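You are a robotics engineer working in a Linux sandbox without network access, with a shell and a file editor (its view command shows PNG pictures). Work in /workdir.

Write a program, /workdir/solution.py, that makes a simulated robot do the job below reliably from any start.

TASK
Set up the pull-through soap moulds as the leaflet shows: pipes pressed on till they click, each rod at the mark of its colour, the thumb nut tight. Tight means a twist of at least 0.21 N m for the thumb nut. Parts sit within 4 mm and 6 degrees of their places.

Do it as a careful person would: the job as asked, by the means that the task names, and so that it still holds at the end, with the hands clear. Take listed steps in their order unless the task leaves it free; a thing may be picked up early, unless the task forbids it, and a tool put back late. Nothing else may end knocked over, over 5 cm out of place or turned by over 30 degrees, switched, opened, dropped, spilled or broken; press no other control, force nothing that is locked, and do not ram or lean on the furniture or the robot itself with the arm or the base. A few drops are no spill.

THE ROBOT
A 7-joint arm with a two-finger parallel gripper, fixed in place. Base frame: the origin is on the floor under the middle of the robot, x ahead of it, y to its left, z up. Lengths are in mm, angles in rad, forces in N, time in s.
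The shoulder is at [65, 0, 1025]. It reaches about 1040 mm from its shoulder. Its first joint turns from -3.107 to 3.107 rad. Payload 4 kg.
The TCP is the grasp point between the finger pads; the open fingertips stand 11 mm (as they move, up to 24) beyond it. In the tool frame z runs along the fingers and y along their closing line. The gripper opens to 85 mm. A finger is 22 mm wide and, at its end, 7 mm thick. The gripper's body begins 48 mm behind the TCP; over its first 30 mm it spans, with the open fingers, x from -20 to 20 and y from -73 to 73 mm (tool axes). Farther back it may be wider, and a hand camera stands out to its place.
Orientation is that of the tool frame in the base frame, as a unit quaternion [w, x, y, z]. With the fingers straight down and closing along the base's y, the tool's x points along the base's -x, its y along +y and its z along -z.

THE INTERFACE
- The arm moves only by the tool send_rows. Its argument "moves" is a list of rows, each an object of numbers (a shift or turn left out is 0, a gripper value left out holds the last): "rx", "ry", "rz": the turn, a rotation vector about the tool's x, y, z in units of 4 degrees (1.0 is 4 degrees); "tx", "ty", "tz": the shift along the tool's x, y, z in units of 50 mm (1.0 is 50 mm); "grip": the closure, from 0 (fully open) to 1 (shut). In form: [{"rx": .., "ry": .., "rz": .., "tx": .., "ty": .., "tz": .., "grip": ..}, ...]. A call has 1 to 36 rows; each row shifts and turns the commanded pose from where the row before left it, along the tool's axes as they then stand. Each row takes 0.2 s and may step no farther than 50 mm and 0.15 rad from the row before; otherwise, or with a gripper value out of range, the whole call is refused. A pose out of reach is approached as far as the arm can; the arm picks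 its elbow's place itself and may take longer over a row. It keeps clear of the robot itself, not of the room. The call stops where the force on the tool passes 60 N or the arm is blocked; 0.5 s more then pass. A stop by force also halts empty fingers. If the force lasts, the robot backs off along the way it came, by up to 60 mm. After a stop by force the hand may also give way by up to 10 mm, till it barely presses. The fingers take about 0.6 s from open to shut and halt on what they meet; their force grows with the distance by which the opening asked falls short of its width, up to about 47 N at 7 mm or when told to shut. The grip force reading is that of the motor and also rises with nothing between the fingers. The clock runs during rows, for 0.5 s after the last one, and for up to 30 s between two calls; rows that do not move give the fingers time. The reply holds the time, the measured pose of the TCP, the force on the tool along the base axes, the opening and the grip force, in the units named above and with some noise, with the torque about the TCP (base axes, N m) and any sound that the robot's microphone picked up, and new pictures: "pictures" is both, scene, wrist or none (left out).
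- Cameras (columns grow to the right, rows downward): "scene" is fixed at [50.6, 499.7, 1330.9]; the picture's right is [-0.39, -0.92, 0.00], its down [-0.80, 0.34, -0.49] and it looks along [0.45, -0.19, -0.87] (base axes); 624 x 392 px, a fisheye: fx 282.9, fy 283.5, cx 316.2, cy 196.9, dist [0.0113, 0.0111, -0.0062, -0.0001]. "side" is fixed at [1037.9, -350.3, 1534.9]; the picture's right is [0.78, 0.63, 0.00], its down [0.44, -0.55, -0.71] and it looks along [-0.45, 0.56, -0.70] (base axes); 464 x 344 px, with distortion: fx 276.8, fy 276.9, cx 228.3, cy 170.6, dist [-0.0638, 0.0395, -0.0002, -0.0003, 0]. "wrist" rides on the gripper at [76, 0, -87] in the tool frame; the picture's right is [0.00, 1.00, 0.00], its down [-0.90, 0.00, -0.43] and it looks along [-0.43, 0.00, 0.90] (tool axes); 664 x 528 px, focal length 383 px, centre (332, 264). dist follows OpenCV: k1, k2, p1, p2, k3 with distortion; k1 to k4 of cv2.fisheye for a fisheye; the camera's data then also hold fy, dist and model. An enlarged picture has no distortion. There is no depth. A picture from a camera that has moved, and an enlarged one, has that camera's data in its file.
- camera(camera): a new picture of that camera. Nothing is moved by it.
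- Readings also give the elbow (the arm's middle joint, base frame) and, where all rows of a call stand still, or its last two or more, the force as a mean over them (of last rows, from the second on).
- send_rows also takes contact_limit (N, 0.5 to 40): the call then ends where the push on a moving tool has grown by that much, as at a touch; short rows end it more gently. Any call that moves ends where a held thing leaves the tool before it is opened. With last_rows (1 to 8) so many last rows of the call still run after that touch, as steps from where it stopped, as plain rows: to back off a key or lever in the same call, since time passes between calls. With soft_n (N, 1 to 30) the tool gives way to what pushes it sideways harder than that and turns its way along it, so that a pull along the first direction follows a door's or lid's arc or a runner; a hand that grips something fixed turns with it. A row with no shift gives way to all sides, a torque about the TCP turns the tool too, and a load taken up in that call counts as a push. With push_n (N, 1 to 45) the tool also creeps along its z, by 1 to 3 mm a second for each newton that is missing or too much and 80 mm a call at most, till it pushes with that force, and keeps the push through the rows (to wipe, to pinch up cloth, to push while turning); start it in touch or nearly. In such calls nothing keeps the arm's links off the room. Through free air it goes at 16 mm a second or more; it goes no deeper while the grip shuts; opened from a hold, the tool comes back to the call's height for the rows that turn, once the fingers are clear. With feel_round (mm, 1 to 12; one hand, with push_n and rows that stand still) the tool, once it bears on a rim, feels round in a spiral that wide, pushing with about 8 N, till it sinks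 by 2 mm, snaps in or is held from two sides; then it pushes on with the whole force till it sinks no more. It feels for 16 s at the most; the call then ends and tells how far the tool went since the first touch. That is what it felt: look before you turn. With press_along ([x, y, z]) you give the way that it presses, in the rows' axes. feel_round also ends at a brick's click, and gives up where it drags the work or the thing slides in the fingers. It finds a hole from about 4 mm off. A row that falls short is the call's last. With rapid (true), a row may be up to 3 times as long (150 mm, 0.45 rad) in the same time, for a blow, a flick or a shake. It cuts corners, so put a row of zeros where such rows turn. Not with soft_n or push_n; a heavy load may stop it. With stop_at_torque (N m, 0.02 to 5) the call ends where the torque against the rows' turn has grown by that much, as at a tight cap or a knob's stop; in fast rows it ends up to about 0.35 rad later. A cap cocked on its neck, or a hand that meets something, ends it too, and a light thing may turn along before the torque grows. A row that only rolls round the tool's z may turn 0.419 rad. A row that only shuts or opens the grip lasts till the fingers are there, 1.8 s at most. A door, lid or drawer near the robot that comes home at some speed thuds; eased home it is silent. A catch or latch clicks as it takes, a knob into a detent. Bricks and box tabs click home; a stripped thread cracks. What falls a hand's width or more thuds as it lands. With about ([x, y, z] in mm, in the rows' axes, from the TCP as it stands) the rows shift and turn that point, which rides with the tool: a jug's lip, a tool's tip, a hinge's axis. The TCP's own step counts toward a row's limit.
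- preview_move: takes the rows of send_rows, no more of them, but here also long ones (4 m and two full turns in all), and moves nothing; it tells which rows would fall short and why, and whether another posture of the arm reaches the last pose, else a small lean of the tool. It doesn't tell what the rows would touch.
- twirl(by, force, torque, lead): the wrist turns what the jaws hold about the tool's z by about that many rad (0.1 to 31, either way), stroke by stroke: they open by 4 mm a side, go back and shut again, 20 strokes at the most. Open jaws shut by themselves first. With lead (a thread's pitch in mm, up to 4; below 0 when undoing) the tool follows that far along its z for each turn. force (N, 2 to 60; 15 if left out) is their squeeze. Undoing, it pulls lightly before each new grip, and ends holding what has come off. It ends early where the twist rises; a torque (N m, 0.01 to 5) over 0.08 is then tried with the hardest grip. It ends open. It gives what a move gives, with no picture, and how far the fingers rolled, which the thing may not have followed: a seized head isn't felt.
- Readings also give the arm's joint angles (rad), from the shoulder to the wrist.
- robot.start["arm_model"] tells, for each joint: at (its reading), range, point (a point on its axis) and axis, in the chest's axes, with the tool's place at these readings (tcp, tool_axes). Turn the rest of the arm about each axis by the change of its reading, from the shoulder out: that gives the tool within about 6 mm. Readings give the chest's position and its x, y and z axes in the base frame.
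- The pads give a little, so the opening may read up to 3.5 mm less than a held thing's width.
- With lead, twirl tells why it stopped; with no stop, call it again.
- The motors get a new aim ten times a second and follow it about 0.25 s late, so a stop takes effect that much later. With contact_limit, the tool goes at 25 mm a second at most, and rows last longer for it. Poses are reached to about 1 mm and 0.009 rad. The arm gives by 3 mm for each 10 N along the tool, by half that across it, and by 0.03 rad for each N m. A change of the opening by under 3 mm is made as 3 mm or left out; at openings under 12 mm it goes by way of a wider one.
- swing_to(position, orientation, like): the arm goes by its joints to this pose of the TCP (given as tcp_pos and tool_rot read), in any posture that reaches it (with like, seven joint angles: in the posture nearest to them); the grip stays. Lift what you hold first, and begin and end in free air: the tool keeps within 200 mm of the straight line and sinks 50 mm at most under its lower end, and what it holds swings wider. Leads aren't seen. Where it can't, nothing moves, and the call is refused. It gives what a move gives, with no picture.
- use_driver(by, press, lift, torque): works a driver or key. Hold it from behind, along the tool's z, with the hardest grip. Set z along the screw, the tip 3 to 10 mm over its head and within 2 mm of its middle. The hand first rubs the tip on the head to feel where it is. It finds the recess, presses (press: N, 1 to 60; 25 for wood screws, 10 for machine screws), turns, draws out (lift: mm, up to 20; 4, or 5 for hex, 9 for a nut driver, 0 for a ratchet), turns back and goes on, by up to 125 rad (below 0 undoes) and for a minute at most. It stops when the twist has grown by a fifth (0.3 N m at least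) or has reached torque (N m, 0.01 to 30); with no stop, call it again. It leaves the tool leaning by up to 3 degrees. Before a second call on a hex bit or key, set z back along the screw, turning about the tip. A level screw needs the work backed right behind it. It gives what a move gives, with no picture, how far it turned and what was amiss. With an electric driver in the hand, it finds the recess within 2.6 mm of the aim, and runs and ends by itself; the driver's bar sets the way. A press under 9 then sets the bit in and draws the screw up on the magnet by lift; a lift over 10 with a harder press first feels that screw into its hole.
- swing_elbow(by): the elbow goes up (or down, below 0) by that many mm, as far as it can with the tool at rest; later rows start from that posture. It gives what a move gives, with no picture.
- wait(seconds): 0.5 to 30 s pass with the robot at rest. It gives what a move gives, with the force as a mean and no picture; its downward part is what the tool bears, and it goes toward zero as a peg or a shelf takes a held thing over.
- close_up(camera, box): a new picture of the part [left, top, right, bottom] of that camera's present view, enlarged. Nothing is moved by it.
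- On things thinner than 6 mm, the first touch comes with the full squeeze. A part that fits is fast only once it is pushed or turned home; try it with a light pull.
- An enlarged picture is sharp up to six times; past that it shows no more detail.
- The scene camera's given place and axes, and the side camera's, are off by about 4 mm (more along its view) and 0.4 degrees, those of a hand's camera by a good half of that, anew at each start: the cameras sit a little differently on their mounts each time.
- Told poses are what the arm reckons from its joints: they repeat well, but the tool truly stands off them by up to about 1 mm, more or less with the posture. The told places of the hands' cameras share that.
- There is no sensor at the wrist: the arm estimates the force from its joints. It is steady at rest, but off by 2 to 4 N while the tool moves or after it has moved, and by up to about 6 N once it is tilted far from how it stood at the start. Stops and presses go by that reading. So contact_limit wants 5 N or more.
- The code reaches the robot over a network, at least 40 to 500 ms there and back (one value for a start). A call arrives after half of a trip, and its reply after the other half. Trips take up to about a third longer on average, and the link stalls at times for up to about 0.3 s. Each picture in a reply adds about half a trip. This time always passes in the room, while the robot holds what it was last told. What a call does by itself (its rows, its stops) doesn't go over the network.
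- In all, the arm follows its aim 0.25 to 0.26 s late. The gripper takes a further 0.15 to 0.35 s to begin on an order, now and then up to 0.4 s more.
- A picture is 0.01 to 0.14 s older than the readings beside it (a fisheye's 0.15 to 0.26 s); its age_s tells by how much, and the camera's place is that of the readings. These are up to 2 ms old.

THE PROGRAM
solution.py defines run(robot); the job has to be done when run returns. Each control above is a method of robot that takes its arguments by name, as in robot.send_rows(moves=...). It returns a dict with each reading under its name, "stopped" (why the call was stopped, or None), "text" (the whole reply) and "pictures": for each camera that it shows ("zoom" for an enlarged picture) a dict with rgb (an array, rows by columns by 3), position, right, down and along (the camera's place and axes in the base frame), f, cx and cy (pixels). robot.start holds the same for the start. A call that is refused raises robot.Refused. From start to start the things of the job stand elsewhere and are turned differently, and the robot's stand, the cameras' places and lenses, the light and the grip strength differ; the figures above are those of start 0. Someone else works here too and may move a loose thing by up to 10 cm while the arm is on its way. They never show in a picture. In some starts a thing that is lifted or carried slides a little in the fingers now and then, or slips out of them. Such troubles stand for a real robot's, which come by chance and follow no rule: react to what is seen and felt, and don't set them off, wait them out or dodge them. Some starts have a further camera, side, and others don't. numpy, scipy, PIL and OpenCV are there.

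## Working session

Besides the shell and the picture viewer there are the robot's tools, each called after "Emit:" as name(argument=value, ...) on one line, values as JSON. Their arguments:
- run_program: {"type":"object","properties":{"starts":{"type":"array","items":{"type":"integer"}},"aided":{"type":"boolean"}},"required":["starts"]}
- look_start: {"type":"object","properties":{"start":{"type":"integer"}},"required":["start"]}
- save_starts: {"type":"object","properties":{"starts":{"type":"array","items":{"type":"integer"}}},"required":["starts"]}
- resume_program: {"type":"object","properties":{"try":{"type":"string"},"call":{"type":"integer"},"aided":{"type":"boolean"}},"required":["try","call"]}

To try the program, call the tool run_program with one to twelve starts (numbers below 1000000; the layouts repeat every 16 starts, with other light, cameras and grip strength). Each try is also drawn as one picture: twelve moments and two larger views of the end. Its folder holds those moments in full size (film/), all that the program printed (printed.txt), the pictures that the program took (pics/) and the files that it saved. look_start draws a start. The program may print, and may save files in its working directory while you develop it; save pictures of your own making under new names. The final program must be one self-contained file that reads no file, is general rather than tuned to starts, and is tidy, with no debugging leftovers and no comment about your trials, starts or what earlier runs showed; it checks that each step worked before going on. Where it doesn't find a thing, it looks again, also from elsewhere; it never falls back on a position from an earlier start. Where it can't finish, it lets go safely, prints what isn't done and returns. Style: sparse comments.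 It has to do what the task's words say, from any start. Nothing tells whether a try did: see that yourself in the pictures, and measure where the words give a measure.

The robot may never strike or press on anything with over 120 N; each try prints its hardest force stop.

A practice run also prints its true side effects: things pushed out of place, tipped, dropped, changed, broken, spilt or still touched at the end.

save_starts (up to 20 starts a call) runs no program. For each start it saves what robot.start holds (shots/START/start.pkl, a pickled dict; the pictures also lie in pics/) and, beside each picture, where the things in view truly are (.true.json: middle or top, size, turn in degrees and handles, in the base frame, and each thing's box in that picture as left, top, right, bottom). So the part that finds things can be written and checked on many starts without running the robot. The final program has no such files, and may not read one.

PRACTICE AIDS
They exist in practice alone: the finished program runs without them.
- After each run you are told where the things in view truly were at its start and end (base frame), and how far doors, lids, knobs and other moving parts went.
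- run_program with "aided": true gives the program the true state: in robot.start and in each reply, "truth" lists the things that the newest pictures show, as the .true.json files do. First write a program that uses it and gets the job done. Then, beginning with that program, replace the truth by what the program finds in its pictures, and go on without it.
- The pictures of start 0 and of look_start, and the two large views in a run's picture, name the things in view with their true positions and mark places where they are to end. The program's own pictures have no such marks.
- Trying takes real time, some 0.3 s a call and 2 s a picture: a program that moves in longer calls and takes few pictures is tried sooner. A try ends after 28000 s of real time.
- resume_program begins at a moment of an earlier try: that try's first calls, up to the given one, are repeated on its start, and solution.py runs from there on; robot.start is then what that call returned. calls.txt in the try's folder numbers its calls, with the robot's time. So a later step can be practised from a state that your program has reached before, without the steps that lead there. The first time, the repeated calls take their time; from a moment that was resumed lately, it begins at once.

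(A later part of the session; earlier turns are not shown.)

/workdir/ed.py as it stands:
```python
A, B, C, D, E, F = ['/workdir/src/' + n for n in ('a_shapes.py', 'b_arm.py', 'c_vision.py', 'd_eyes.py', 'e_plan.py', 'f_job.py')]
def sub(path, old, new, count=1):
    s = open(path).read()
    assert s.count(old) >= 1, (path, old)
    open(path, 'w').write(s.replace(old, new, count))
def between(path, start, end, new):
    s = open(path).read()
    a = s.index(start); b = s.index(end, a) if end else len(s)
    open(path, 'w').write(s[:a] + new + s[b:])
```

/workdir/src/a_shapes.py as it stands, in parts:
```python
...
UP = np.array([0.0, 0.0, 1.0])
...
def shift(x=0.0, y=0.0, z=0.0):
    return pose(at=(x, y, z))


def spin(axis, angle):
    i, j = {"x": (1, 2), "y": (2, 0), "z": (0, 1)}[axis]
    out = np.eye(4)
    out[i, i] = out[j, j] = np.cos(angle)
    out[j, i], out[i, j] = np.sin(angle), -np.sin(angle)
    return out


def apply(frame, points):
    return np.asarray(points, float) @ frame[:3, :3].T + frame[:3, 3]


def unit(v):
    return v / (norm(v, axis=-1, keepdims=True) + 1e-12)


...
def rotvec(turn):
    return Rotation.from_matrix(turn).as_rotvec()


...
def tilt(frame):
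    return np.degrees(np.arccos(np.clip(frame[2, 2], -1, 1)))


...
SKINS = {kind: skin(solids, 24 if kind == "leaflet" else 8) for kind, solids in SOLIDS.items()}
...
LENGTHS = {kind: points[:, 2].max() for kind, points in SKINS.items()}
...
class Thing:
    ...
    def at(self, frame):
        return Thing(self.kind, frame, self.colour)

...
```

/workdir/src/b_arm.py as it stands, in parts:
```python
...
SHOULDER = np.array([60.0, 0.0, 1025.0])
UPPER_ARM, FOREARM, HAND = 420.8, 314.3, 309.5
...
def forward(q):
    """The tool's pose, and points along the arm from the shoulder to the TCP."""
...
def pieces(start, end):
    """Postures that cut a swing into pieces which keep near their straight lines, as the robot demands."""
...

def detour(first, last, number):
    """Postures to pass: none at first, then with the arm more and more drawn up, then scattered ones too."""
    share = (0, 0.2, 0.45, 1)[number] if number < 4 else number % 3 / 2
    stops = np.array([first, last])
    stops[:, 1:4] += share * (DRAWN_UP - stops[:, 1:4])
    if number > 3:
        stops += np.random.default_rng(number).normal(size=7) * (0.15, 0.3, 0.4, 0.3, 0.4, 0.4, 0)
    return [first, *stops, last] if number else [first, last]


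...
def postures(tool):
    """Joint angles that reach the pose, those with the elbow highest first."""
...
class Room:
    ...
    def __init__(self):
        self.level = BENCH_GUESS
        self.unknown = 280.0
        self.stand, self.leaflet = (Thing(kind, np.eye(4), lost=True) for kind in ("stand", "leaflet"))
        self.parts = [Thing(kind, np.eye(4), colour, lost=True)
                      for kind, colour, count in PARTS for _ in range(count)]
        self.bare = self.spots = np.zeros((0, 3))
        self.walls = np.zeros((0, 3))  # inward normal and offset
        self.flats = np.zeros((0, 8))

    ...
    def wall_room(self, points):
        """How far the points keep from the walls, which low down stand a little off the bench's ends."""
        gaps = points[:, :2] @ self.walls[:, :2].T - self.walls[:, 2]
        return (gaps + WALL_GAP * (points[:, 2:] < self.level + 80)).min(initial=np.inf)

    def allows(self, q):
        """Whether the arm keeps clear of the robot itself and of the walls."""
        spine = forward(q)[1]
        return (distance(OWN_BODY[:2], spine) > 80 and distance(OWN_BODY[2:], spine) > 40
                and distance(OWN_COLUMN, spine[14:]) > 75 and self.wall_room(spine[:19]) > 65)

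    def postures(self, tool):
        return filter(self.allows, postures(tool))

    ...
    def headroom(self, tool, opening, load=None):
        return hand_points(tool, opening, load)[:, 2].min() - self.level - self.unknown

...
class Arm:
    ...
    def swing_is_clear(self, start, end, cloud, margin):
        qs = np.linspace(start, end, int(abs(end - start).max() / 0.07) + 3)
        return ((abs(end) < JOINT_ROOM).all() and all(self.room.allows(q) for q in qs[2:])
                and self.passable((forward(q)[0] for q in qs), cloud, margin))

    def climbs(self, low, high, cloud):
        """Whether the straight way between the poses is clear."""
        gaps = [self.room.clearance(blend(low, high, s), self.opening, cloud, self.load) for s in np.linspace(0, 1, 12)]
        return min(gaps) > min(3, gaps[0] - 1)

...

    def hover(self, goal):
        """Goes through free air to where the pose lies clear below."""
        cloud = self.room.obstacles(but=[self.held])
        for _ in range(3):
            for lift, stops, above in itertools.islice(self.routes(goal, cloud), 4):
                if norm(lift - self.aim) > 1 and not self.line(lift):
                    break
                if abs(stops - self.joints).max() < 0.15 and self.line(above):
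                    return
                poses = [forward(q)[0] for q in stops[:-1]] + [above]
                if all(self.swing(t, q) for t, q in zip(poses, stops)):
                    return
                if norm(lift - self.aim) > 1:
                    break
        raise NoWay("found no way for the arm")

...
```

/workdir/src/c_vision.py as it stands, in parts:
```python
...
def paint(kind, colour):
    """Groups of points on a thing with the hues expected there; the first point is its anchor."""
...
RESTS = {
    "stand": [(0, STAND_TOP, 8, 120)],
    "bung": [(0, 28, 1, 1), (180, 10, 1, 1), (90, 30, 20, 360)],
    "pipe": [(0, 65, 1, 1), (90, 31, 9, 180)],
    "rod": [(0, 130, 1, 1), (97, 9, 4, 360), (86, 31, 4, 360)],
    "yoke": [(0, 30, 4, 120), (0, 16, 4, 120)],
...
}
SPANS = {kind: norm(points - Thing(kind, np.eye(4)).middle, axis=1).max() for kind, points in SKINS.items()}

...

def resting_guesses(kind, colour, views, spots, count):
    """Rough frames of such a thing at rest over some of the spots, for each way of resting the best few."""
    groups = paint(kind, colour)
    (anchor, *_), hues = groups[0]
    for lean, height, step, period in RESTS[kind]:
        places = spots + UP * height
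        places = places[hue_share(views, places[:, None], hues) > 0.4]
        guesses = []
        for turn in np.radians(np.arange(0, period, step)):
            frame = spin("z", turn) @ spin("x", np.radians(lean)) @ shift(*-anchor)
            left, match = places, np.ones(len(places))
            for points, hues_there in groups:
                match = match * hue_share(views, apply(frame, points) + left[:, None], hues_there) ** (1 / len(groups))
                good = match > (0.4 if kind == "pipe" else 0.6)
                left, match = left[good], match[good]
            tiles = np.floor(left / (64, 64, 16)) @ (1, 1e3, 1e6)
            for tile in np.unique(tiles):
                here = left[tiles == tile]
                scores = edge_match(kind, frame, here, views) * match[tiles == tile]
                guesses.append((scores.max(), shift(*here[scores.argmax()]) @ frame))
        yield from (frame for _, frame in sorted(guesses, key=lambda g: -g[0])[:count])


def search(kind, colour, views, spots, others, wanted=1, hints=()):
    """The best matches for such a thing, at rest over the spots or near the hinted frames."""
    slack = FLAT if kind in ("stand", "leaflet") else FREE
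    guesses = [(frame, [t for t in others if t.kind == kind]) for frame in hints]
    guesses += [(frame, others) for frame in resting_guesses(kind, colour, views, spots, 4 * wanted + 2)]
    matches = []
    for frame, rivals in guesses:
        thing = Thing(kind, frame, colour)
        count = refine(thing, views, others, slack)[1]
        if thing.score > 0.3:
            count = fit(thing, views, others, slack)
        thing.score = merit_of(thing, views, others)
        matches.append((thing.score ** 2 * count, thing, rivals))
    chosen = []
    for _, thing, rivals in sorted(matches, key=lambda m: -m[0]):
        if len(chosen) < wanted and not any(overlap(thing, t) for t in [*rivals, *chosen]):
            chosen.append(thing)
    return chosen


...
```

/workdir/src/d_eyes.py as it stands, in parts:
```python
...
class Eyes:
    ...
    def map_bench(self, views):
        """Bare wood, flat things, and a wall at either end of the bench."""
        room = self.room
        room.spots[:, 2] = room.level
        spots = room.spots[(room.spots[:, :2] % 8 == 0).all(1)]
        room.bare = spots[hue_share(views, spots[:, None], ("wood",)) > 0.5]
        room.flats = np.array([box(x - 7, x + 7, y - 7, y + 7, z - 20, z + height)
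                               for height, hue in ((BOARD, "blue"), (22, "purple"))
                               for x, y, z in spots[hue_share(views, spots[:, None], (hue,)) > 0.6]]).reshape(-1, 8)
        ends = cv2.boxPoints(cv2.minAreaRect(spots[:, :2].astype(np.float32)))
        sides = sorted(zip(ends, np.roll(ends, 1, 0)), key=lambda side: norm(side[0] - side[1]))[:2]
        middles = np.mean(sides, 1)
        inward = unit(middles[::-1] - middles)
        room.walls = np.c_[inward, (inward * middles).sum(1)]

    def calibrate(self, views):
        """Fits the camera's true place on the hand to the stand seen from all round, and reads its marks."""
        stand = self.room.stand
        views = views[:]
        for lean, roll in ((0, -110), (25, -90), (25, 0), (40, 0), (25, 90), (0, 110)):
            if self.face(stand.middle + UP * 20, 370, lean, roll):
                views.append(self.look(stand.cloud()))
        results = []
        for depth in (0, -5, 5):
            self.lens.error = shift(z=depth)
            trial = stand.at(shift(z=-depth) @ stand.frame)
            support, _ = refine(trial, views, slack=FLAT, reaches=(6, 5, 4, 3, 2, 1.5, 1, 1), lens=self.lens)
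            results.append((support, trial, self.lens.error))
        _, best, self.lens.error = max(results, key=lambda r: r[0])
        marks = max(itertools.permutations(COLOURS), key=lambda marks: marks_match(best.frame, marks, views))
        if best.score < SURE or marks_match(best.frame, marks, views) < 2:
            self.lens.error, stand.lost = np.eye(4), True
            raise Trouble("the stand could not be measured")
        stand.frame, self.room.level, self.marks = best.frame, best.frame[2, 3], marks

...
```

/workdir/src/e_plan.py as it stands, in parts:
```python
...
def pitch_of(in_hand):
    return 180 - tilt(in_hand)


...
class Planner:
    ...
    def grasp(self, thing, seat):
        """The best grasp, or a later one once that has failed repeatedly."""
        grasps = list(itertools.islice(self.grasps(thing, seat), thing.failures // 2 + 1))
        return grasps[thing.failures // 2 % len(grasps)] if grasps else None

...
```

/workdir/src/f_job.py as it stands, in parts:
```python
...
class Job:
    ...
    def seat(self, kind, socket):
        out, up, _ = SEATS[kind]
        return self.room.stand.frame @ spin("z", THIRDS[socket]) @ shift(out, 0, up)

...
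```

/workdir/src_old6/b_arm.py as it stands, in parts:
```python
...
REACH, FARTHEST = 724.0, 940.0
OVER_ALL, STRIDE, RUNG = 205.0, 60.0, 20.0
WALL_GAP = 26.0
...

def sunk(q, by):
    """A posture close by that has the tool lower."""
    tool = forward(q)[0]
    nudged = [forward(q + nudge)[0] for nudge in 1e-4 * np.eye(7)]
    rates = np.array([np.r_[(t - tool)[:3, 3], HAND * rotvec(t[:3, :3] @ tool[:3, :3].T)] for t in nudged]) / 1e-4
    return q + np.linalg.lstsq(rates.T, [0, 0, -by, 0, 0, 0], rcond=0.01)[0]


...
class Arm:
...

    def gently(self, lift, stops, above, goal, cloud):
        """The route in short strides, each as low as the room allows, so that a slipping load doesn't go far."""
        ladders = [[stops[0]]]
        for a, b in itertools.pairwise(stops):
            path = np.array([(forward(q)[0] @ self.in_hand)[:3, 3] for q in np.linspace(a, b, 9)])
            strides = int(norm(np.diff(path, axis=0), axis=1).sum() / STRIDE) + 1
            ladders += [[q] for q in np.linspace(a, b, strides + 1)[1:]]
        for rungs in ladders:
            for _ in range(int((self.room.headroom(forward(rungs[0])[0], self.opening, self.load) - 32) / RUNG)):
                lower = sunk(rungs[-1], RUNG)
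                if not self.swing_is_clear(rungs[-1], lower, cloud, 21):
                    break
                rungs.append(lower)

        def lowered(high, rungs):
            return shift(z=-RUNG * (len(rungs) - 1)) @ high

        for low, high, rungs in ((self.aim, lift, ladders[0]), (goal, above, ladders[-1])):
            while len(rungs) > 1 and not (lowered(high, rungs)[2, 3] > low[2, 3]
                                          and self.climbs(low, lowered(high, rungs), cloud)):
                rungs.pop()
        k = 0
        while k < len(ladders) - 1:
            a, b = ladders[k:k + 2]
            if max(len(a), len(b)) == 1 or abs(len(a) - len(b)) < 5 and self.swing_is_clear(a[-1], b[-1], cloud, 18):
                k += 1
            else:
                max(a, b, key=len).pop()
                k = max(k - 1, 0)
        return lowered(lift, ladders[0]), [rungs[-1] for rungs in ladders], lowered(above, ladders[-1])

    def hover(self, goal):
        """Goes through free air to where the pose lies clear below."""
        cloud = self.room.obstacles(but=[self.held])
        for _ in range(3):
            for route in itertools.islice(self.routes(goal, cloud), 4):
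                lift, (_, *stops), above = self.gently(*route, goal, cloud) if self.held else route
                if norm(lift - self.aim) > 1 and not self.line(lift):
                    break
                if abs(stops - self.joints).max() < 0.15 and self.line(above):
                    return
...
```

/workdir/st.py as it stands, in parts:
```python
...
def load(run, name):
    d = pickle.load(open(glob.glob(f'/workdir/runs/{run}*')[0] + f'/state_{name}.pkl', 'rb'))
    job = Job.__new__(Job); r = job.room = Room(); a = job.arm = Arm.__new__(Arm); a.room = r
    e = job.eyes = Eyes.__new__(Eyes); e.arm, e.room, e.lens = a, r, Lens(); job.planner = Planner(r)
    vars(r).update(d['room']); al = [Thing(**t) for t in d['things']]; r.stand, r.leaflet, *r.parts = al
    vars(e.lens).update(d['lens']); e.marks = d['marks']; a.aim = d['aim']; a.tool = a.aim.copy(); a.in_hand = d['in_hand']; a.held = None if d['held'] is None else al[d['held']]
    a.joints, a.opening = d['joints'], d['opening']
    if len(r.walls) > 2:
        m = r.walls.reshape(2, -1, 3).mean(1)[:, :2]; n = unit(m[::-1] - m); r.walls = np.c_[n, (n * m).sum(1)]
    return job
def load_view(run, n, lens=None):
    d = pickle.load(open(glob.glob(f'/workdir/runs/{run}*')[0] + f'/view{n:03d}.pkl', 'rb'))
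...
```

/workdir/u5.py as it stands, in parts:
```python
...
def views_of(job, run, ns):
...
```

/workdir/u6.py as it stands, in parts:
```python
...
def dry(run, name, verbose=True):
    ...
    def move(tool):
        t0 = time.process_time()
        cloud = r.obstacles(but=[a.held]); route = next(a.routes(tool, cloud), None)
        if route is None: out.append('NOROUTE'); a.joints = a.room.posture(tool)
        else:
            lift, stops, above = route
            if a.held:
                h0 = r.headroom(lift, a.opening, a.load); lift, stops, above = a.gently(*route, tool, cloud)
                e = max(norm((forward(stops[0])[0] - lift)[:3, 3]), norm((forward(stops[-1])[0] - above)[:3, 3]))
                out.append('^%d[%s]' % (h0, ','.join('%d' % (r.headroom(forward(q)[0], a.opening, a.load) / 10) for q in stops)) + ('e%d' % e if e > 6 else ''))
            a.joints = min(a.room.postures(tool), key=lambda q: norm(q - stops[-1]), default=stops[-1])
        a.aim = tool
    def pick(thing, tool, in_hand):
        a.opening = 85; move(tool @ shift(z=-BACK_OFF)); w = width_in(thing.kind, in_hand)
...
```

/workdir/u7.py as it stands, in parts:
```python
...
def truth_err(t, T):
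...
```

```bash
cd /workdir; diff <(sed -n '/def routes/,/def go(/p' src_old5/b_arm.py) <(sed -n '/def routes/,/def go(/p' src/b_arm.py)
python3 - <<'E'
from ed import *
between(D, '        ends = cv2.boxPoints(', '    def calibrate', '''        corners = cv2.boxPoints(cv2.minAreaRect(spots[:, :2].astype(np.float32)))
        middles = (corners + np.roll(corners, 1, 0)) / 2
        inward = unit(corners.mean(0) - middles)
        edges = np.c_[inward, (inward * middles).sum(1)]
        front = np.argmin(edges @ (*SHOULDER[:2], -1))
        room.front, room.walls = edges[front], np.delete(edges, front, 0)

''')
sub(D, '"""Bare wood, flat things, and a wall at either end of the bench."""', '"""Bare wood, flat things, the front edge, and walls along the other three."""')
sub(B, '''        self.walls = np.zeros((0, 3))  # inward normal and offset
''', '''        self.front, self.walls = np.zeros(3), np.zeros((0, 3))  # inward normal and offset
''')
s=open('st.py').read()
s=s.replace('''    if len(r.walls) > 2:
        m = r.walls.reshape(2, -1, 3).mean(1)[:, :2]; n = unit(m[::-1] - m); r.walls = np.c_[n, (n * m).sum(1)]
''','''    if 'front' not in d['room']:
        spots = r.spots[(r.spots[:, :2] % 8 == 0).all(1)]
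        corners = cv2.boxPoints(cv2.minAreaRect(spots[:, :2].astype(np.float32)))
        middles = (corners + np.roll(corners, 1, 0)) / 2
        inward = unit(corners.mean(0) - middles)
        edges = np.c_[inward, (inward * middles).sum(1)]
        front = np.argmin(edges @ (*SHOULDER[:2], -1))
        r.front, r.walls = edges[front], np.delete(edges, front, 0)
''')
open('st.py','w').write(s)
s=open('u6.py').read()
a=s.index('            if a.held:\n'); b=s.index('            a.joints = min(a.room.postures(tool)')
s=s[:a]+'''            if a.held:
                first = min(r.postures(lift), key=lambda q: norm(q - a.joints))
                qs = np.vstack([np.linspace(x, y, 9) for x, y in itertools.pairwise([first, *stops])])
                mids = np.array([apply(forward(q)[0] @ a.in_hand, UP * LENGTHS[a.held.kind] / 2) for q in qs])
                inl = mids[:, :2] @ r.front[:2] - r.front[2]
                out.append('^%d/%d[%d %s %d]' % (r.headroom(lift, a.opening, a.load), len(stops), inl[0], ('!%d!' % inl.min()) if inl.min() < min(inl[0], inl[-1], 150) - 15 else '', inl[-1]))
'''+s[b:]
open('u6.py','w').write(s)
E
(python3 u6.py 030_start122 030_start113 030_start116 030_start123 030_start124 022_start16 022_start21 023_start25 > o1.txt &  python3 u6.py 030_start125 030_start126 030_start127 024_start34 023_start19 022_start22 022_start23 022_start24 > o2.txt; wait); cat o1.txt o2.txt | sed 's/(c[0-9.]*)//g; s/OK|/|/g'
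```

```text
1c1
<     def routes(self, goal):
---
>     def routes(self, goal, cloud):
3,4d2
<         cloud = self.room.obstacles(but=[self.held])
< 
21c19
<                     yield lift, np.array([q for ends in swings for q in pieces(*ends)]), above
---
>                     yield lift, [q for ends in swings for q in pieces(*ends)], above
25,26c23,25
<         for _ in range(2):
<             for lift, stops, above in itertools.islice(self.routes(goal), 4):
---
>         cloud = self.room.obstacles(but=[self.held])
>         for _ in range(3):
>             for lift, stops, above in itertools.islice(self.routes(goal, cloud), 4):
33a33,34
>                 if norm(lift - self.aim) > 1:
>                     break
030_start122 cpu 6 bung:p0 ^175/1[102  346] | bung:p0 ^135/1[71  209] | bung:p0 ^205/1[188  270] | pipe:p0 ^95/1[202  346] | pipe:p45 ^95/1[109 !-4! 203] down@280,424 pipe:p0 ^95/1[203  193] | pipe:p45 ^135/2[252 !104! 203] down@280,424 pipe:p0 ^204/1[203  270] | green rod:p0 ^205/1[289  328] | brown rod:p10 ^135/1[314  148] | pink rod:p20 ^55/1[451  191] | yoke:p0 ^205/1[136  275] | nut:p0 ^245/1[197  275] |
030_start113 cpu 7 green rod:p52s ^135/2[243  384] down@584,-80 bung:p0 ^95/1[243  276] | bung:p0 ^175/1[122  220] | bung:p0 ^95/1[198  382] | pipe:p0 ^95/1[195  235] | pipe:p45 ^95/1[398  424] down@624,328 pipe:p0 ^205/1[407  254] | pipe:p45 ^95/1[114  424] down@624,328 pipe:p0 ^135/1[424  369] | green rod:p0 ^205/1[384  268] | brown rod:p0 ^175/1[319  175] | pink rod:p0 ^55/1[280  318] | yoke:p0 ^205/1[135  290] | nut:p15 ^55/1[133  199] down@400,-432 nut:p0 ^205/1[200  290] |
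030_start116 cpu 8 green rod:p52s ^55/1[259  175] down@368,-176 bung:p0 ^175/1[311  377] | bung:p0 ^95/1[157  252] | bung:p12 ^175/1[84  432] down@624,240 bung:p0 ^205/1[432  278] | pipe:p0 ^95/1[217  377] | pipe:p45 ^95/1[319  432] down@624,240 pipe:p0 ^55/1[432  191] | pipe:p55 ^55/1[90  151] down@344,488 pipe:p0 ^205/1[151  278] | pink rod:p0 ^55/1[304  397] | green rod:p0 ^94/1[176  191] | brown rod:p0 ^55/1[322  200] | yoke:p0 ^205/1[143  303] | nut:p0 ^205/1[228  303] |
030_start123 cpu 8 green rod:p52s ^205/2[265  379] down@592,360 bung:p0 ^95/1[274  336] | bung:p0 ^95/1[65  281] | bung:p0 ^95/1[84  184] | pipe:p0 ^205/1[188  301] | pipe:p45 ^55/1[101 !57! 158] down@240,400 pipe:p0 ^55/1[158  219] | pipe:p45 ^175/2[281  152] down@-16,648 pipe:p0 ^175/1[150  167] | brown rod:p97s ^55/1[281  154] down@797,-146L brown rod:p52s ^55/1[153  203] down@736,-32 brown rod:p0 ^54/1[203  258] | pink rod:p20 ^175/1[467  219] | green rod:p0 ^204/1[354  202] | yoke:p0 ^205/1[127  257] | nut:p0 ^205/1[123  257] |
030_start124 cpu 6 bung:p0 ^95/1[393  379] | bung:p0 ^95/1[93  234] | bung:p0 ^135/1[68  279] | pipe:p0 ^55/1[170  314] | pipe:p45 ^95/1[316  277] down@144,664 pipe:p0 ^95/1[277  214] | pipe:p45 ^175/2[118 !69! 271] down@136,664 pipe:p0 ^204/1[243  271] | green rod:p0 ^205/1[278  345] | brown rod:p10 ^205/1[281  249] | pink rod:p0 ^175/1[277  193] | yoke:p0 ^205/1[142  288] | nut:p15 ^55/1[230  135] down@472,136 nut:p0 ^205/1[135  288] |
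022_start16 cpu 6 bung:p0 ^95/1[286  400] | bung:p0 ^175/1[164  243] | bung:p0 ^175/1[121  243] | pipe:p0 ^95/1[200  375] | pipe:p55 ^135/2[141 !-5! 147] down@488,208 pipe:p0 ^55/1[147  198] | pipe:p45 ^175/1[315  147] down@488,208 pipe:p0 ^55/1[147  198] | pink rod:p10 ^205/1[269  365] | green rod:p10 ^204/1[343  278] | brown rod:p97s ^95/1[236  118] down@526,176L brown rod:p52s ^95/2[118 !-128! 152] down@496,208 brown rod:p0 ^54/1[152  198] | yoke:p0 ^205/1[125  307] | nut:p0 ^175/1[158  323] |
022_start21 cpu 7 green rod:p52s ^175/1[316  181] down@472,272 bung:p0 ^175/1[126  355] | bung:p0 ^175/1[109  216] | bung:p0 ^205/1[31  247] | pipe:p0 ^175/1[196  345] | pipe:p8 ^95/1[293  216] | pipe:p70 ^55/1[110  84] down@322,358L pipe:p45 ^95/2[84 !-107! 84] down@264,344 pipe:p0 ^55/1[84  167] | pink rod:p10 ^55/1[266  381] | green rod:p0 ^204/1[181  251] | brown rod:p97s ^95/1[269  113] down@777,-62L brown rod:p52s ^205/3[113  118] down@688,-32 brown rod:p0 ^94/1[118  167] | yoke:p0 ^205/1[127  278] | nut:p0 ^205/1[179  278] |
023_start25 cpu 10 green rod:p52s ^55/1[273  383] down@632,-144 bung:p12 ^55/1[66  144] down@392,-128 bung:p0 ^205/1[144  285] | bung:p0 ^175/1[72  187] | bung:p135 ^175/3[350  207] down@467,446L bung:p45 ^95/1[208  216] down@464,464 bung:p0 ^95/1[216  356] | pipe:p45 ^95/1[297  224] down@472,464 pipe:p0 ^55/1[224  235] | pipe:p70 ^95/1[29 !-9! 104] down@381,572L pipe:p45 ^135/1[103  128] down@376,504 pipe:p0 ^205/1[128  222] | pipe:p45 ^55/1[159  216] down@464,464 pipe:p0 ^205/1[216  321] | brown rod:p97s ^95/1[295  136] down@420,-632L brown rod:p52s ^175/3[136  167] down@416,-520 brown rod:p0 ^204/1[161  285] | pink rod:p10 ^55/2[429  142] | green rod:p0 ^54/1[384  278] | yoke:p0 ^205/1[128  276] | nut:p0 ^205/1[169  276] |
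030_start125 cpu 6 bung:p0 ^205/1[170  295] | bung:p0 ^175/1[78  163] | bung:p12 ^95/1[72  368] down@568,160 bung:p0 ^135/1[368  281] | pipe:p0 ^55/1[195  247] | pipe:p45 ^175/3[449  376] down@576,168 pipe:p0 ^175/1[376  163] | pipe:p45 ^95/1[125  183] down@384,520 pipe:p0 ^205/1[183  267] | green rod:p0 ^204/1[330  295] | brown rod:p0 ^175/1[242  118] | pink rod:p0 ^55/1[275  220] | yoke:p0 ^205/1[127  253] | nut:p0 ^55/1[150  216] |
030_start126 cpu 6 bung:p0 ^95/1[293  279] | bung:p24 ^95/1[49  135] down@336,-232 bung:p0 ^95/1[136  198] | bung:p24 ^55/1[41  423] down@624,152 bung:p0 ^175/1[424  333] | pipe:p0 ^55/1[204  179] | pipe:p45 ^95/1[297  423] down@624,152 pipe:p0 ^204/1[424  225] | pipe:p45 ^55/1[110 !47! 191] down@392,384 pipe:p0 ^95/1[191  333] | pink rod:p0 ^175/1[290  179] | green rod:p0 ^55/1[274  149] | brown rod:p97s ^55/1[266  135] down@307,-740L brown rod:p52s ^205/2[135  384] down@584,-256 brown rod:p0 ^55/1[384  346] | yoke:p0 ^205/1[131  269] | nut:p0 ^55/1[102  279] |
030_start127 cpu 5 bung:p0 ^95/1[267  288] | bung:p0 ^175/1[81  194] | bung:p12 ^55/1[53  152] down@400,56 bung:p0 ^205/1[152  327] | pipe:p0 ^95/1[199  233] | pipe:p45 ^55/1[302  264] down@512,416 pipe:p0 ^205/1[264  227] | pipe:p55 ^94/1[116 !-29! 136] down@384,448 pipe:p0 ^95/1[136  338] | green rod:p0 ^205/1[291  268] | brown rod:p10 ^55/1[312  151] | pink rod:p10 ^54/1[393  351] | yoke:p0 ^205/1[138  274] | nut:p0 ^205/1[112  274] |
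024_start34 cpu 6 bung:p0 ^95/1[293  390] | bung:p0 ^95/1[88  277] | bung:p0 ^205/1[183  268] | pipe:p0 ^95/1[197  376] | pipe:p45 ^55/1[323  184] down@432,208 pipe:p0 ^55/1[183  191] | pipe:p45 ^135/2[70 !54! 176] down@424,208 pipe:p0 ^205/1[176  268] | pink rod:p97s ^175/1[451  112] down@343,-544L pink rod:p52s ^55/1[111  122] down@392,-456 pink rod:p0 ^205/1[144  355] | green rod:p0 ^204/1[290  268] | brown rod:p0 ^175/1[289  188] | yoke:p0 ^205/1[132  297] | nut:p0 ^205/1[240  297] |
023_start19 cpu 5 bung:p12 ^205/1[324  130] down@408,256 bung:p0 ^175/1[130  342] | bung:p0 ^95/1[81  272] | bung:p24 ^175/1[366  130] down@408,256 bung:p0 ^95/1[130  208] | pipe:p8 ^95/1[269  342] | pipe:p0 ^55/1[177  184] | pipe:p45 ^95/1[39  130] down@408,256 pipe:p0 ^55/1[130  143] | pink rod:p0 ^205/1[271  318] | green rod:p0 ^245/1[229  262] | brown rod:p0 ^175/1[244  143] | yoke:p0 ^205/1[141  269] | nut:p0 ^205/1[175  269] |
022_start22 cpu 6 bung:p12 ^55/1[375  113] down@192,456 bung:p0 ^135/1[113  306] | bung:p12 ^175/1[149  113] down@192,456 bung:p0 ^95/1[113  185] | bung:p0 ^175/1[98  278] | pipe:p0 ^55/1[199  241] | pipe:p45 ^55/1[98  113] down@192,456 pipe:p0 ^55/1[113  129] | pipe:p90 ^55/1[363  96] down@236,469L pipe:p45 ^135/3[96 !-68! 113] down@192,456 pipe:p0 ^205/1[113  293] | brown rod:p10 ^205/1[316  296] | pink rod:p0 ^175/1[300  129] | green rod:p0 ^55/1[274  259] | yoke:p0 ^205/1[140  266] | nut:p0 ^55/1[222  238] |
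022_start23 cpu 7 bung:p0 ^135/1[53  294] | bung:p0 ^205/1[262  193] | bung:p0 ^205/1[133  281] | pipe:p0 ^95/1[199  259] | pipe:p45 ^95/1[330  408] down@704,128 pipe:p0 ^205/1[385  193] | pipe:p45 ^175/1[155  104] down@400,-136 pipe:p0 ^55/1[104  235] | green rod:p0 ^204/1[278  280] | brown rod:p97s ^55/1[289  176] down@460,-633L brown rod:p52s ^175/2[176 !83! 168] down@464,-528 brown rod:p0 ^134/1[162  113] | pink rod:p0 ^55/1[277  235] | yoke:p0 ^205/1[128  251] | nut:p0 ^175/1[87  234] |
022_start24 cpu 7 bung:p0 ^95/1[278  307] | bung:p135 ^55/1[191  168] down@428,47L bung:p12 ^95/1[61  256] down@504,72 bung:p0 ^205/1[255  227] | bung:p24 ^245/2[168  160] down@408,48 bung:p0 ^205/1[160  326] | pipe:p0 ^95/1[192  272] | pipe:p45 ^55/1[308  160] down@408,48 pipe:p0 ^55/1[160  150] | pipe:p45 ^55/1[124  160] down@408,48 pipe:p0 ^205/1[160  327] | pink rod:p0 ^204/1[305  286] | green rod:p0 ^175/1[300  150] | brown rod:p0 ^55/1[289  270] | yoke:p0 ^205/1[139  280] | nut:p30 ^135/1[149  111] down@360,-192 nut:p0 ^245/1[112  280] |
```

```bash
cd /workdir; cp src_old6/b_arm.py src/b_arm.py; python3 - <<'E'
from ed import *
sub(B, '''        self.walls = np.zeros((0, 3))  # inward normal and offset
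''', '''        self.front, self.walls = np.zeros(3), np.zeros((0, 3))  # inward normal and offset
''')
sub(B, 'OVER_ALL, STRIDE, RUNG = 205.0, 60.0, 20.0', 'OVER_ALL, STRIDE, RUNG = 205.0, 160.0, 20.0')
between(B, 'def sunk(q, by):', 'def detour(', '''def nudged(q, way):
    """A posture close by that has the tool shifted that way."""
    tool = forward(q)[0]
    near = [forward(q + nudge)[0] for nudge in 1e-4 * np.eye(7)]
    rates = np.array([np.r_[(t - tool)[:3, 3], HAND * rotvec(t[:3, :3] @ tool[:3, :3].T)] for t in near]) / 1e-4
    return q + np.linalg.lstsq(rates.T, [*way, 0, 0, 0], rcond=0.01)[0]


''')
sub(B, '''    def allows(self, q):''', '''    def inland(self, point):
        return self.front @ (*point[:2], -1)

    def allows(self, q):''')
sub(B, "which low down stand a little off the bench's ends", "which low down stand a little off the bench")
between(B, '    def gently(self', '    def hover(self', '''    def gently(self, lift, stops, above, goal, cloud):
        """The route in strides that keep the load low and off the bench's front edge, as far as there is room."""
        room = self.room

        def load_at(q):
            return self.held.at(forward(q)[0] @ self.in_hand).middle

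        def extend(rungs, way, length):
            for _ in range(int(length / RUNG)):
                rung = nudged(rungs[-1], RUNG * way)
                if not self.swing_is_clear(rungs[-1], rung, cloud, 21):
                    break
                rungs.append(rung)

        def lowered(high, rungs):
            return shift(z=-RUNG * (len(rungs) - 1)) @ high

        ladders = [[stops[0]]]
        for a, b in itertools.pairwise(stops):
            length = norm(np.diff([load_at(q) for q in np.linspace(a, b, 9)], axis=0), axis=1).sum()
            ladders += [[q] for q in np.linspace(a, b, int(length / STRIDE) + 2)[1:]]
        inland = min(max(room.inland(load_at(stops[k])) for k in (0, -1)) + RUNG, 220)
        for rungs in ladders[1:-1]:
            extend(rungs, np.r_[room.front[:2], 0], inland - room.inland(load_at(rungs[0])))
        for rungs in ladders:
            extend(rungs, -UP, room.headroom(forward(rungs[-1])[0], self.opening, self.load) - 32)
        for low, high, rungs in ((self.aim, lift, ladders[0]), (goal, above, ladders[-1])):
            while len(rungs) > 1 and not (lowered(high, rungs)[2, 3] > low[2, 3]
                                          and self.climbs(low, lowered(high, rungs), cloud)):
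                rungs.pop()
        k = 0
        while k < len(ladders) - 1:
            a, b = ladders[k:k + 2]
            if max(len(a), len(b)) == 1 or self.swing_is_clear(a[-1], b[-1], cloud, 18):
                k += 1
            else:
                min((r for r in (a, b) if len(r) > 1), key=lambda r: load_at(r[-1])[2]).pop()
                k = max(k - 1, 0)
        return lowered(lift, ladders[0]), [rungs[-1] for rungs in ladders], lowered(above, ladders[-1])

''')
s=open('u6.py').read()
a=s.index('            if a.held:\n'); b=s.index('            a.joints = min(a.room.postures(tool)')
s=s[:a]+'''            if a.held:
                h0 = r.headroom(lift, a.opening, a.load); lift, stops, above = a.gently(*route, tool, cloud)
                qs = np.vstack([np.linspace(x, y, 9) for x, y in itertools.pairwise(stops)])
                mids = np.array([apply(forward(q)[0] @ a.in_hand, UP * LENGTHS[a.held.kind] / 2) for q in qs])
                inl = mids[:, :2] @ r.front[:2] - r.front[2]
                ref = sum(len(pieces(x, y)) > 1 for x, y in itertools.pairwise(stops))
                out.append('^%s%s%s' % (','.join('%d' % (r.headroom(forward(q)[0], a.opening, a.load) / 10) for q in stops), ('[%d !%d! %d]' % (inl[0], inl.min(), inl[-1])) if inl.min() < min(inl[0], inl[-1], 150) - 15 else '', ' REF' * ref))
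'''+s[b:]
open('u6.py','w').write(s)
E
(python3 u6.py 030_start122 030_start113 030_start116 030_start123 030_start124 022_start16 022_start21 023_start25 > o1.txt &  python3 u6.py 030_start125 030_start126 030_start127 024_start34 023_start19 022_start22 022_start23 022_start24 > o2.txt; wait); cat o1.txt o2.txt | sed 's/(c[0-9.]*)//g; s/OK|/|/g; s/down@[-0-9,]*/v/g; s/ rod//g'
```

```text
030_start122 cpu 6 bung:p0 ^13,15,15,5,9 | bung:p0 ^3,5 | bung:p0 ^14,14,5,20,20 | pipe:p0 ^9,9,7,7 | pipe:p45 ^3,3,6,7 v pipe:p0 ^5,7 | pipe:p45 ^5,4,4,3,3 v pipe:p0 ^16,20,20 | green:p0 ^12,18,18 | brown:p10 ^5,11,19,18 | pink:p20 ^3,4,18,18 | yoke:p0 ^6,21,22 | nut:p0 ^4,4,20,22 |
030_start113 cpu 8 green:p52s ^3,5,5,3 v bung:p0 ^3,7,5,5 | bung:p0 ^3,13,15 | bung:p0 ^5,5,5 | pipe:p0 ^7,5,7 | pipe:p45 ^3,5,5 v pipe:p0 ^4,4,20,20 | pipe:p45 ^3,3,4,3 v pipe:p0 ^9,8,7 | green:p0 ^12,20,20 | brown:p0 ^17,15,15,18 | pink:p0 ^5,3,18 | yoke:p0 ^6,7,21,22 | nut:p15 ^3,3 v nut:p0 ^4,4,5,16,20 |
030_start116 cpu 9 green:p52s ^5,3,3 v bung:p0 ^3,13,15 | bung:p0 ^3,5 | bung:p12 ^7,15,11,3 v bung:p0 ^4,5,21,20 | pipe:p0 ^5,9,7,7 | pipe:p45 ^5,3,4 v pipe:p0 ^3,4,8,7 | pipe:p55 ^5,4,3 v pipe:p0 ^4,5,5,20,20 | pink:p0 ^5,3,18 | green:p0 ^3,5,18 | brown:p0 ^5,4,17,18 | yoke:p0 ^6,5,21,22 | nut:p0 ^4,3,3,15,20 |
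030_start123 cpu 9 green:p52s ^18,11,6,4 v bung:p0 ^5,3,5,5 | bung:p0 ^3,5,5 | bung:p0 ^3,5 | pipe:p0 ^4,4,18,20 | pipe:p45 ^5,4,3 v pipe:p0 ^3,7 | pipe:p45 ^3,4,4,3,3 v pipe:p0 ^3,4,9,18,15 | brown:p97s ^3,3 vL brown:p52s ^3,3 v brown:p0 ^3,4,4,18 | pink:p20 ^3,3,18,18 | green:p0 ^14,21,20 | yoke:p0 ^6,21,22 | nut:p0 ^4,4,4,18,20 |
030_start124 cpu 7 bung:p0 ^3,5,5 | bung:p0 ^3,5,5 | bung:p0 ^3,11,11 | pipe:p0 ^5,4,7 | pipe:p45 ^5,4,3 v pipe:p0 ^3,4,4,6,7 | pipe:p45 ^3,5,3,4,3 v pipe:p0 ^4,4,4,20,20 | green:p0 ^4,18,18 | brown:p10 ^18,17,19,20 | pink:p0 ^5,17,18 | yoke:p0 ^6,21,22 | nut:p15 ^3,3,3,3 v nut:p0 ^6,20,20 |
022_start16 cpu 8 bung:p0 ^3,5,5 | bung:p0 ^15,15,11,15 | bung:p0 ^3,13,15 | pipe:p0 ^7,9,5,7 | pipe:p55 ^5,4,5,3,3,3 v pipe:p0 ^3,6,7 | pipe:p45 ^5,15,19,17,3 v pipe:p0 ^3,7 | pink:p10 ^4,10,16,18 | green:p10 ^12,21,20 | brown:p97s ^3,4,6,5,3 vL brown:p52s ^3,5,4,4,3,3[117 !47! 151] v brown:p0 ^3,5,18 | yoke:p0 ^6,9,21,22 | nut:p0 ^5,4,13,20 |
022_start21 cpu 10 green:p52s ^17,15 v bung:p0 ^15,13,5,15 | bung:p0 ^7,15 | bung:p0 ^6,8,20,20 | pipe:p0 ^5,3,7,7 | pipe:p8 ^5,4,6,7 | pipe:p70 ^3,4,3 vL pipe:p45 ^3,4,4,3,3[83 !56! 83] v pipe:p0 ^3,7 | pink:p10 ^5,3,3,18 | green:p0 ^16,20,20 | brown:p97s ^3,3,3 vL brown:p52s ^4,4,4,3,6,5,4 v brown:p0 ^3,6,6,4,18 | yoke:p0 ^6,9,21,22 | nut:p0 ^4,4,18,20 |
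023_start25 cpu 12 green:p52s ^3,3 v bung:p12 ^3,3 v bung:p0 ^4,20,20 | bung:p0 ^3,5 | bung:p135 ^3,5,3,3,3,4,3 vL bung:p45 ^3,3,3 v bung:p0 ^3,9,9,5,5 | pipe:p45 ^5,4,4,4 v pipe:p0 ^3,4,3,7 | pipe:p70 ^3,4,3 vL pipe:p45 ^11,7 REF v pipe:p0 ^4,7,7,19,20 | pipe:p45 ^5,3,3 v pipe:p0 ^4,4,5,18,16 | brown:p97s ^3,4,3 vL brown:p52s ^4,4,4,3,4,3,3 v brown:p0 ^4,5,3,15,21,20 | pink:p10 ^3,6,17,15,17,18 | green:p0 ^3,4,18 | yoke:p0 ^6,5,21,22 | nut:p0 ^4,4,16,20 |
030_start125 cpu 7 bung:p0 ^8,12,16 | bung:p0 ^9,16,12,6,5 | bung:p12 ^7,7,3 v bung:p0 ^3,7,9 | pipe:p0 ^5,4,7 | pipe:p45 ^3,3,4,4,7,5,3 v pipe:p0 ^3,19,18,13 | pipe:p45 ^5,4,4,4 v pipe:p0 ^4,3,3,19,20 | green:p0 ^10,18,18 | brown:p0 ^17,18,15,18,18 | pink:p0 ^5,4,18 | yoke:p0 ^6,5,21,22 | nut:p0 ^5,3,10,20 |
030_start126 cpu 8 bung:p0 ^5,3,5 | bung:p24 ^7,9,3 v bung:p0 ^3,5 | bung:p24 ^3,4,4,3 v bung:p0 ^13,13,5,13 | pipe:p0 ^5,4,7 | pipe:p45 ^5,5,5 v pipe:p0 ^8,7,21,20 | pipe:p45 ^5,4,3,3 v pipe:p0 ^3,3,3,7,7 | pink:p0 ^17,16,21,18 | green:p0 ^5,3,19,18 | brown:p97s ^3,5 vL brown:p52s ^4,3,7,4,4 v brown:p0 ^3,18 | yoke:p0 ^6,5,21,22 | nut:p0 ^5,3,4,20 |
030_start127 cpu 7 bung:p0 ^3,5 | bung:p0 ^3,13,15 | bung:p12 ^5,5,3 v bung:p0 ^4,19,20 | pipe:p0 ^9,7,5,7 | pipe:p45 ^5,4,3 v pipe:p0 ^4,3,9,21,20 | pipe:p55 ^5,4,3,3 v pipe:p0 ^3,3,3,3,7,7 | green:p0 ^4,20,20 | brown:p10 ^5,5,3,18,18 | pink:p10 ^3,4,18 | yoke:p0 ^6,21,22 | nut:p0 ^4,5,15,20 |
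024_start34 cpu 8 bung:p0 ^3,5,5 | bung:p0 ^3,5,5 | bung:p0 ^14,15,9,21,20 | pipe:p0 ^7,9,7,7 | pipe:p45 ^5,4,3 v pipe:p0 ^3,7 | pipe:p45 ^7,3,3,3 v pipe:p0 ^16,20,20 | pink:p97s ^17,15,7,3 vL pink:p52s ^3,3 v pink:p0 ^4,18,16,16,18 | green:p0 ^16,20,20 | brown:p0 ^5,4,16,18 | yoke:p0 ^6,5,21,22 | nut:p0 ^4,4,5,16,20 |
023_start19 cpu 7 bung:p12 ^4,20,20,4 v bung:p0 ^3,14,13 | bung:p0 ^3,5,5 | bung:p24 ^9,8,7,18,17,4 v bung:p0 ^3,5 | pipe:p8 ^5,3,7,7 | pipe:p0 ^5,4,7 | pipe:p45 ^5,3,3,3 v pipe:p0 ^3,7 | pink:p0 ^18,18,18 | green:p0 ^4,20,20 | brown:p0 ^5,5,15,18 | yoke:p0 ^6,19,21,22 | nut:p0 ^4,4,14,20 |
022_start22 cpu 8 bung:p12 ^3,3,3 v bung:p0 ^3,5,5 | bung:p12 ^5,15,14,3 v bung:p0 ^3,5 | bung:p0 ^3,14,15 | pipe:p0 ^5,4,7 | pipe:p45 ^5,4,3 v pipe:p0 ^3,7 | pipe:p90 ^3,4,4,3 vL pipe:p45 ^3,4,5,4,3,3,3,4,3 v pipe:p0 ^4,21,20 | brown:p10 ^18,18,18,18 | pink:p0 ^5,19,17,18 | green:p0 ^3,18 | yoke:p0 ^6,21,22 | nut:p0 ^3,4,6,20 |
022_start23 cpu 9 bung:p0 ^7,8,5 | bung:p0 ^6,9,6,19,20 | bung:p0 ^6,16,12,20,20 | pipe:p0 ^5,5,7 | pipe:p45 ^5,3,4,3 v pipe:p0 ^16,20,20 | pipe:p45 ^5,18,15,5 v pipe:p0 ^3,7 | green:p0 ^8,18,20 | brown:p97s ^3,3 vL brown:p52s ^3,4,4,3[174 !133! 166] v brown:p0 ^3,4,5,16,18 | pink:p0 ^5,4,18 | yoke:p0 ^6,11,21,22 | nut:p0 ^5,4,11,20 |
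022_start24 cpu 9 bung:p0 ^3,7,9,5 | bung:p135 ^3,3 vL bung:p12 ^7,7,5 v bung:p0 ^4,20,20 | bung:p24 ^14,11,12,12,14,16,4 v bung:p0 ^4,21,20 | pipe:p0 ^7,9,7 | pipe:p45 ^5,4,3 v pipe:p0 ^3,7 | pipe:p45 ^3,4,3 v pipe:p0 ^10,19,20 | pink:p0 ^18,17,21,20 | green:p0 ^5,17,18 | brown:p0 ^5,5,18 | yoke:p0 ^6,21,22 | nut:p30 ^3,3,12,13 v nut:p0 ^12,22,22 |
```

```bash
cd /workdir; python3 - <<'E'
from ed import *
# leaning rests
sub(C, '''SPANS = {kind''', '''LEANS = {"bung": (22, 45, 68, 112, 135, 158), "pipe": (13, 26, 39, 52, 65, 78),
         "rod": (*range(9, 80, 9), 106, 115, 124), "nut": (60, 120, 150)}
SPANS = {kind''')
sub(C, '''def resting_guesses(kind, colour, views, spots, count):
    """Rough frames of such a thing at rest over some of the spots, for each way of resting the best few."""
    groups = paint(kind, colour)
    (anchor, *_), hues = groups[0]
    for lean, height, step, period in RESTS[kind]:
''', '''def propped_rests(kind, anchor):
    """The ways a thing may rest with one end on the bench and the other against something."""
    for lean in LEANS.get(kind, ()):
        points = apply(spin("x", np.radians(lean)), SKINS[kind] - anchor)
        yield lean, 3 - points[:, 2].min(), 600 / abs(points[:, 1]).max(), 360


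def resting_guesses(kind, colour, views, spots, count, propped):
    """Rough frames of such a thing at rest over some of the spots, for each way of resting the best few."""
    groups = paint(kind, colour)
    (anchor, *_), hues = groups[0]
    for lean, height, step, period in propped_rests(kind, anchor) if propped else RESTS[kind]:
''')
sub(C, 'def search(kind, colour, views, spots, others, wanted=1, hints=()):', 'def search(kind, colour, views, spots, others, wanted=1, hints=(), propped=False):')
sub(C, '''    guesses += [(frame, others) for frame in resting_guesses(kind, colour, views, spots, 4 * wanted + 2)]
''', '''    tries = 2 if propped else 4 * wanted + 2
    guesses += [(frame, others) for frame in resting_guesses(kind, colour, views, spots, tries, propped)]
''')
E
cat u7.py; cat u5.py | head -30
```

```text
from st import *
from u5 import views_of
import time
def truth_err(t, T):
    T = T['things'] if isinstance(T, dict) else T
    c = apply(t.frame, UP * LENGTHS[t.kind] / 2)
    T = [x for x in T if t.kind in x['name'] and t.colour in x['name'] and 'board' not in x['name'] and (t.kind != 'pipe' or x['name'] == 'clear pipe')]
    x = min(T, key=lambda x: norm(c - x['centre']))
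    return norm(c - x['centre']), x['tilt']
if __name__ == '__main__':
  for run in sys.argv[1:]:
    d = glob.glob(f'runs/{run}*')[0]
    j = load(run, min(int(f.split('_')[-1][:-4]) for f in glob.glob(d + '/state_*.pkl'))); r = j.room
    err = j.eyes.lens.error.copy(); vs = views_of(j, run, range(7)); j.eyes.lens.error = err
    T = [x for n in range(7) for x in (lambda T: T['things'] if isinstance(T, dict) else T)(load_view(run, n)[1]['truth'])]
    for t in r.parts: t.lost = True
    j.eyes.look_round = lambda *a: []
    out = []; pl = j.eyes.place
    def place(t, f, v):
        pl(t, f, v)
    _s = search
    t0 = time.process_time()
    import st
    def s2(*a):
        res = _s(*a)
        for m in res: e, tt = truth_err(m, T); out.append(f'{m.name} s{m.score:.2f} e{e:.0f} t{tilt(m.frame):.0f}/{tt}')
        return res
    st.search = s2
    for part in [t for t in {t.name: t for t in r.parts}.values() if t.kind in os.environ.get("K", t.kind)]: j.eyes.find(part, vs, r.spots)
    st.search = _s
    print(run, 'cpu %.0f' % (time.process_time() - t0), '; '.join(out), flush=True)
from st import *
def views_of(job, run, ns):
    vs = [load_view(run, n, job.eyes.lens)[0] for n in ns]
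    for v in vs: v.cover(job.room.leaflet.cloud())
    return vs
if __name__ == '__main__':
    import glob
    j = load('020_start19', 98); r = j.room
    others = [t for t in r.things if not (t.kind == 'bung' and norm(t.middle[:2] - (201, 394)) < 30)]
    for ns in ((33, 34, 35), (36, 37, 38)):
        vs = views_of(j, '020_start19', ns)
        for name, f in (('flip', shift(461, 476, 789.5) @ spin('x', np.pi)), ('up', shift(461, 476, 766.5)), ('seat', shift(461, 476, 759.5))):
            t = Thing('bung', f); c = fit(t, vs, others); print(name, t.middle, tilt(t.frame), t.score, c, hue_match(t, vs, others))
    j = load('020_start20', 102); r = j.room
    vs = views_of(j, '020_start20', range(7))
    for up in (0, 20):
        print([(t.middle, tilt(t.frame), t.score) for t in search('rod', 'green', vs, r.spots + UP * up, r.things)])
```

```bash
cd /workdir; cat > w2.py <<'E'
from st import *
from u5 import views_of
from u7 import truth_err
import time
j = load('030_start124', 293); r = j.room
rod = next(t for t in r.parts if t.name == 'green rod')
for ns in ((78,79,80), range(78,88)):
    vs = views_of(j, '030_start124', ns); T = load_view('030_start124', 80)[1]['truth']
    for spots in (r.spots[norm(r.spots - np.r_[619,219,r.level], axis=1) < 250], r.spots):
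        t0 = time.process_time()
        res = search('rod', 'green', vs, spots, r.things, 1, (), True)
        print([(m.middle, tilt(m.frame), m.score, truth_err(m, T)) for m in res], time.process_time() - t0)
rod.frame, rod.lost = res[0].frame, False
g = j.planner.grasp(rod, j.seat('rod', 0)); print(g and (pitch_of(g[1]), 180 - tilt(g[0])))
# cost and false matches where nothing is to be found
j = load('030_start122', 255); r = j.room
vs = views_of(j, '030_start122', range(68, 92))
for kind, colour in (('pipe', ''), ('bung', ''), ('nut', ''), ('rod', 'brown')):
    t0 = time.process_time()
    res = search(kind, colour, vs, r.spots, r.things, 1, (), True)
    print(kind, [(m.middle, tilt(m.frame), m.score) for m in res], time.process_time() - t0)
E
python3 w2.py
```

```text
[(array([610.49, 224.24, 817.69]), np.float64(14.762769477709405), np.float64(0.7649667289462266), (np.float64(0.9648680510487051), 15))] 1.245029009
[(array([610.49, 224.24, 817.69]), np.float64(14.762769477709405), np.float64(0.7649667289462266), (np.float64(0.9648680510487051), 15))] 1.32276857
[(array([610.57, 224.34, 818.55]), np.float64(14.842093259434609), np.float64(0.7464617557969911), (np.float64(0.9648671284149525), 15))] 3.6857658990000006
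[(array([610.57, 224.34, 818.55]), np.float64(14.842093259434609), np.float64(0.7464617557969911), (np.float64(0.9648671284149525), 15))] 4.248777948999999
(np.float64(0.0), np.float64(14.842093259434591))
pipe [(array([-68.05, 826.71, 805.06]), np.float64(50.25553527907764), np.float64(0.24819196099979082))] 316.06545523200003
bung [] 59.87278353299996
nut [] 6.542889708000018
rod [(array([954.85, 234.03, 788.56]), np.float64(122.92303436266937), np.float64(0.06829382615387825))] 6.582744967999986
```

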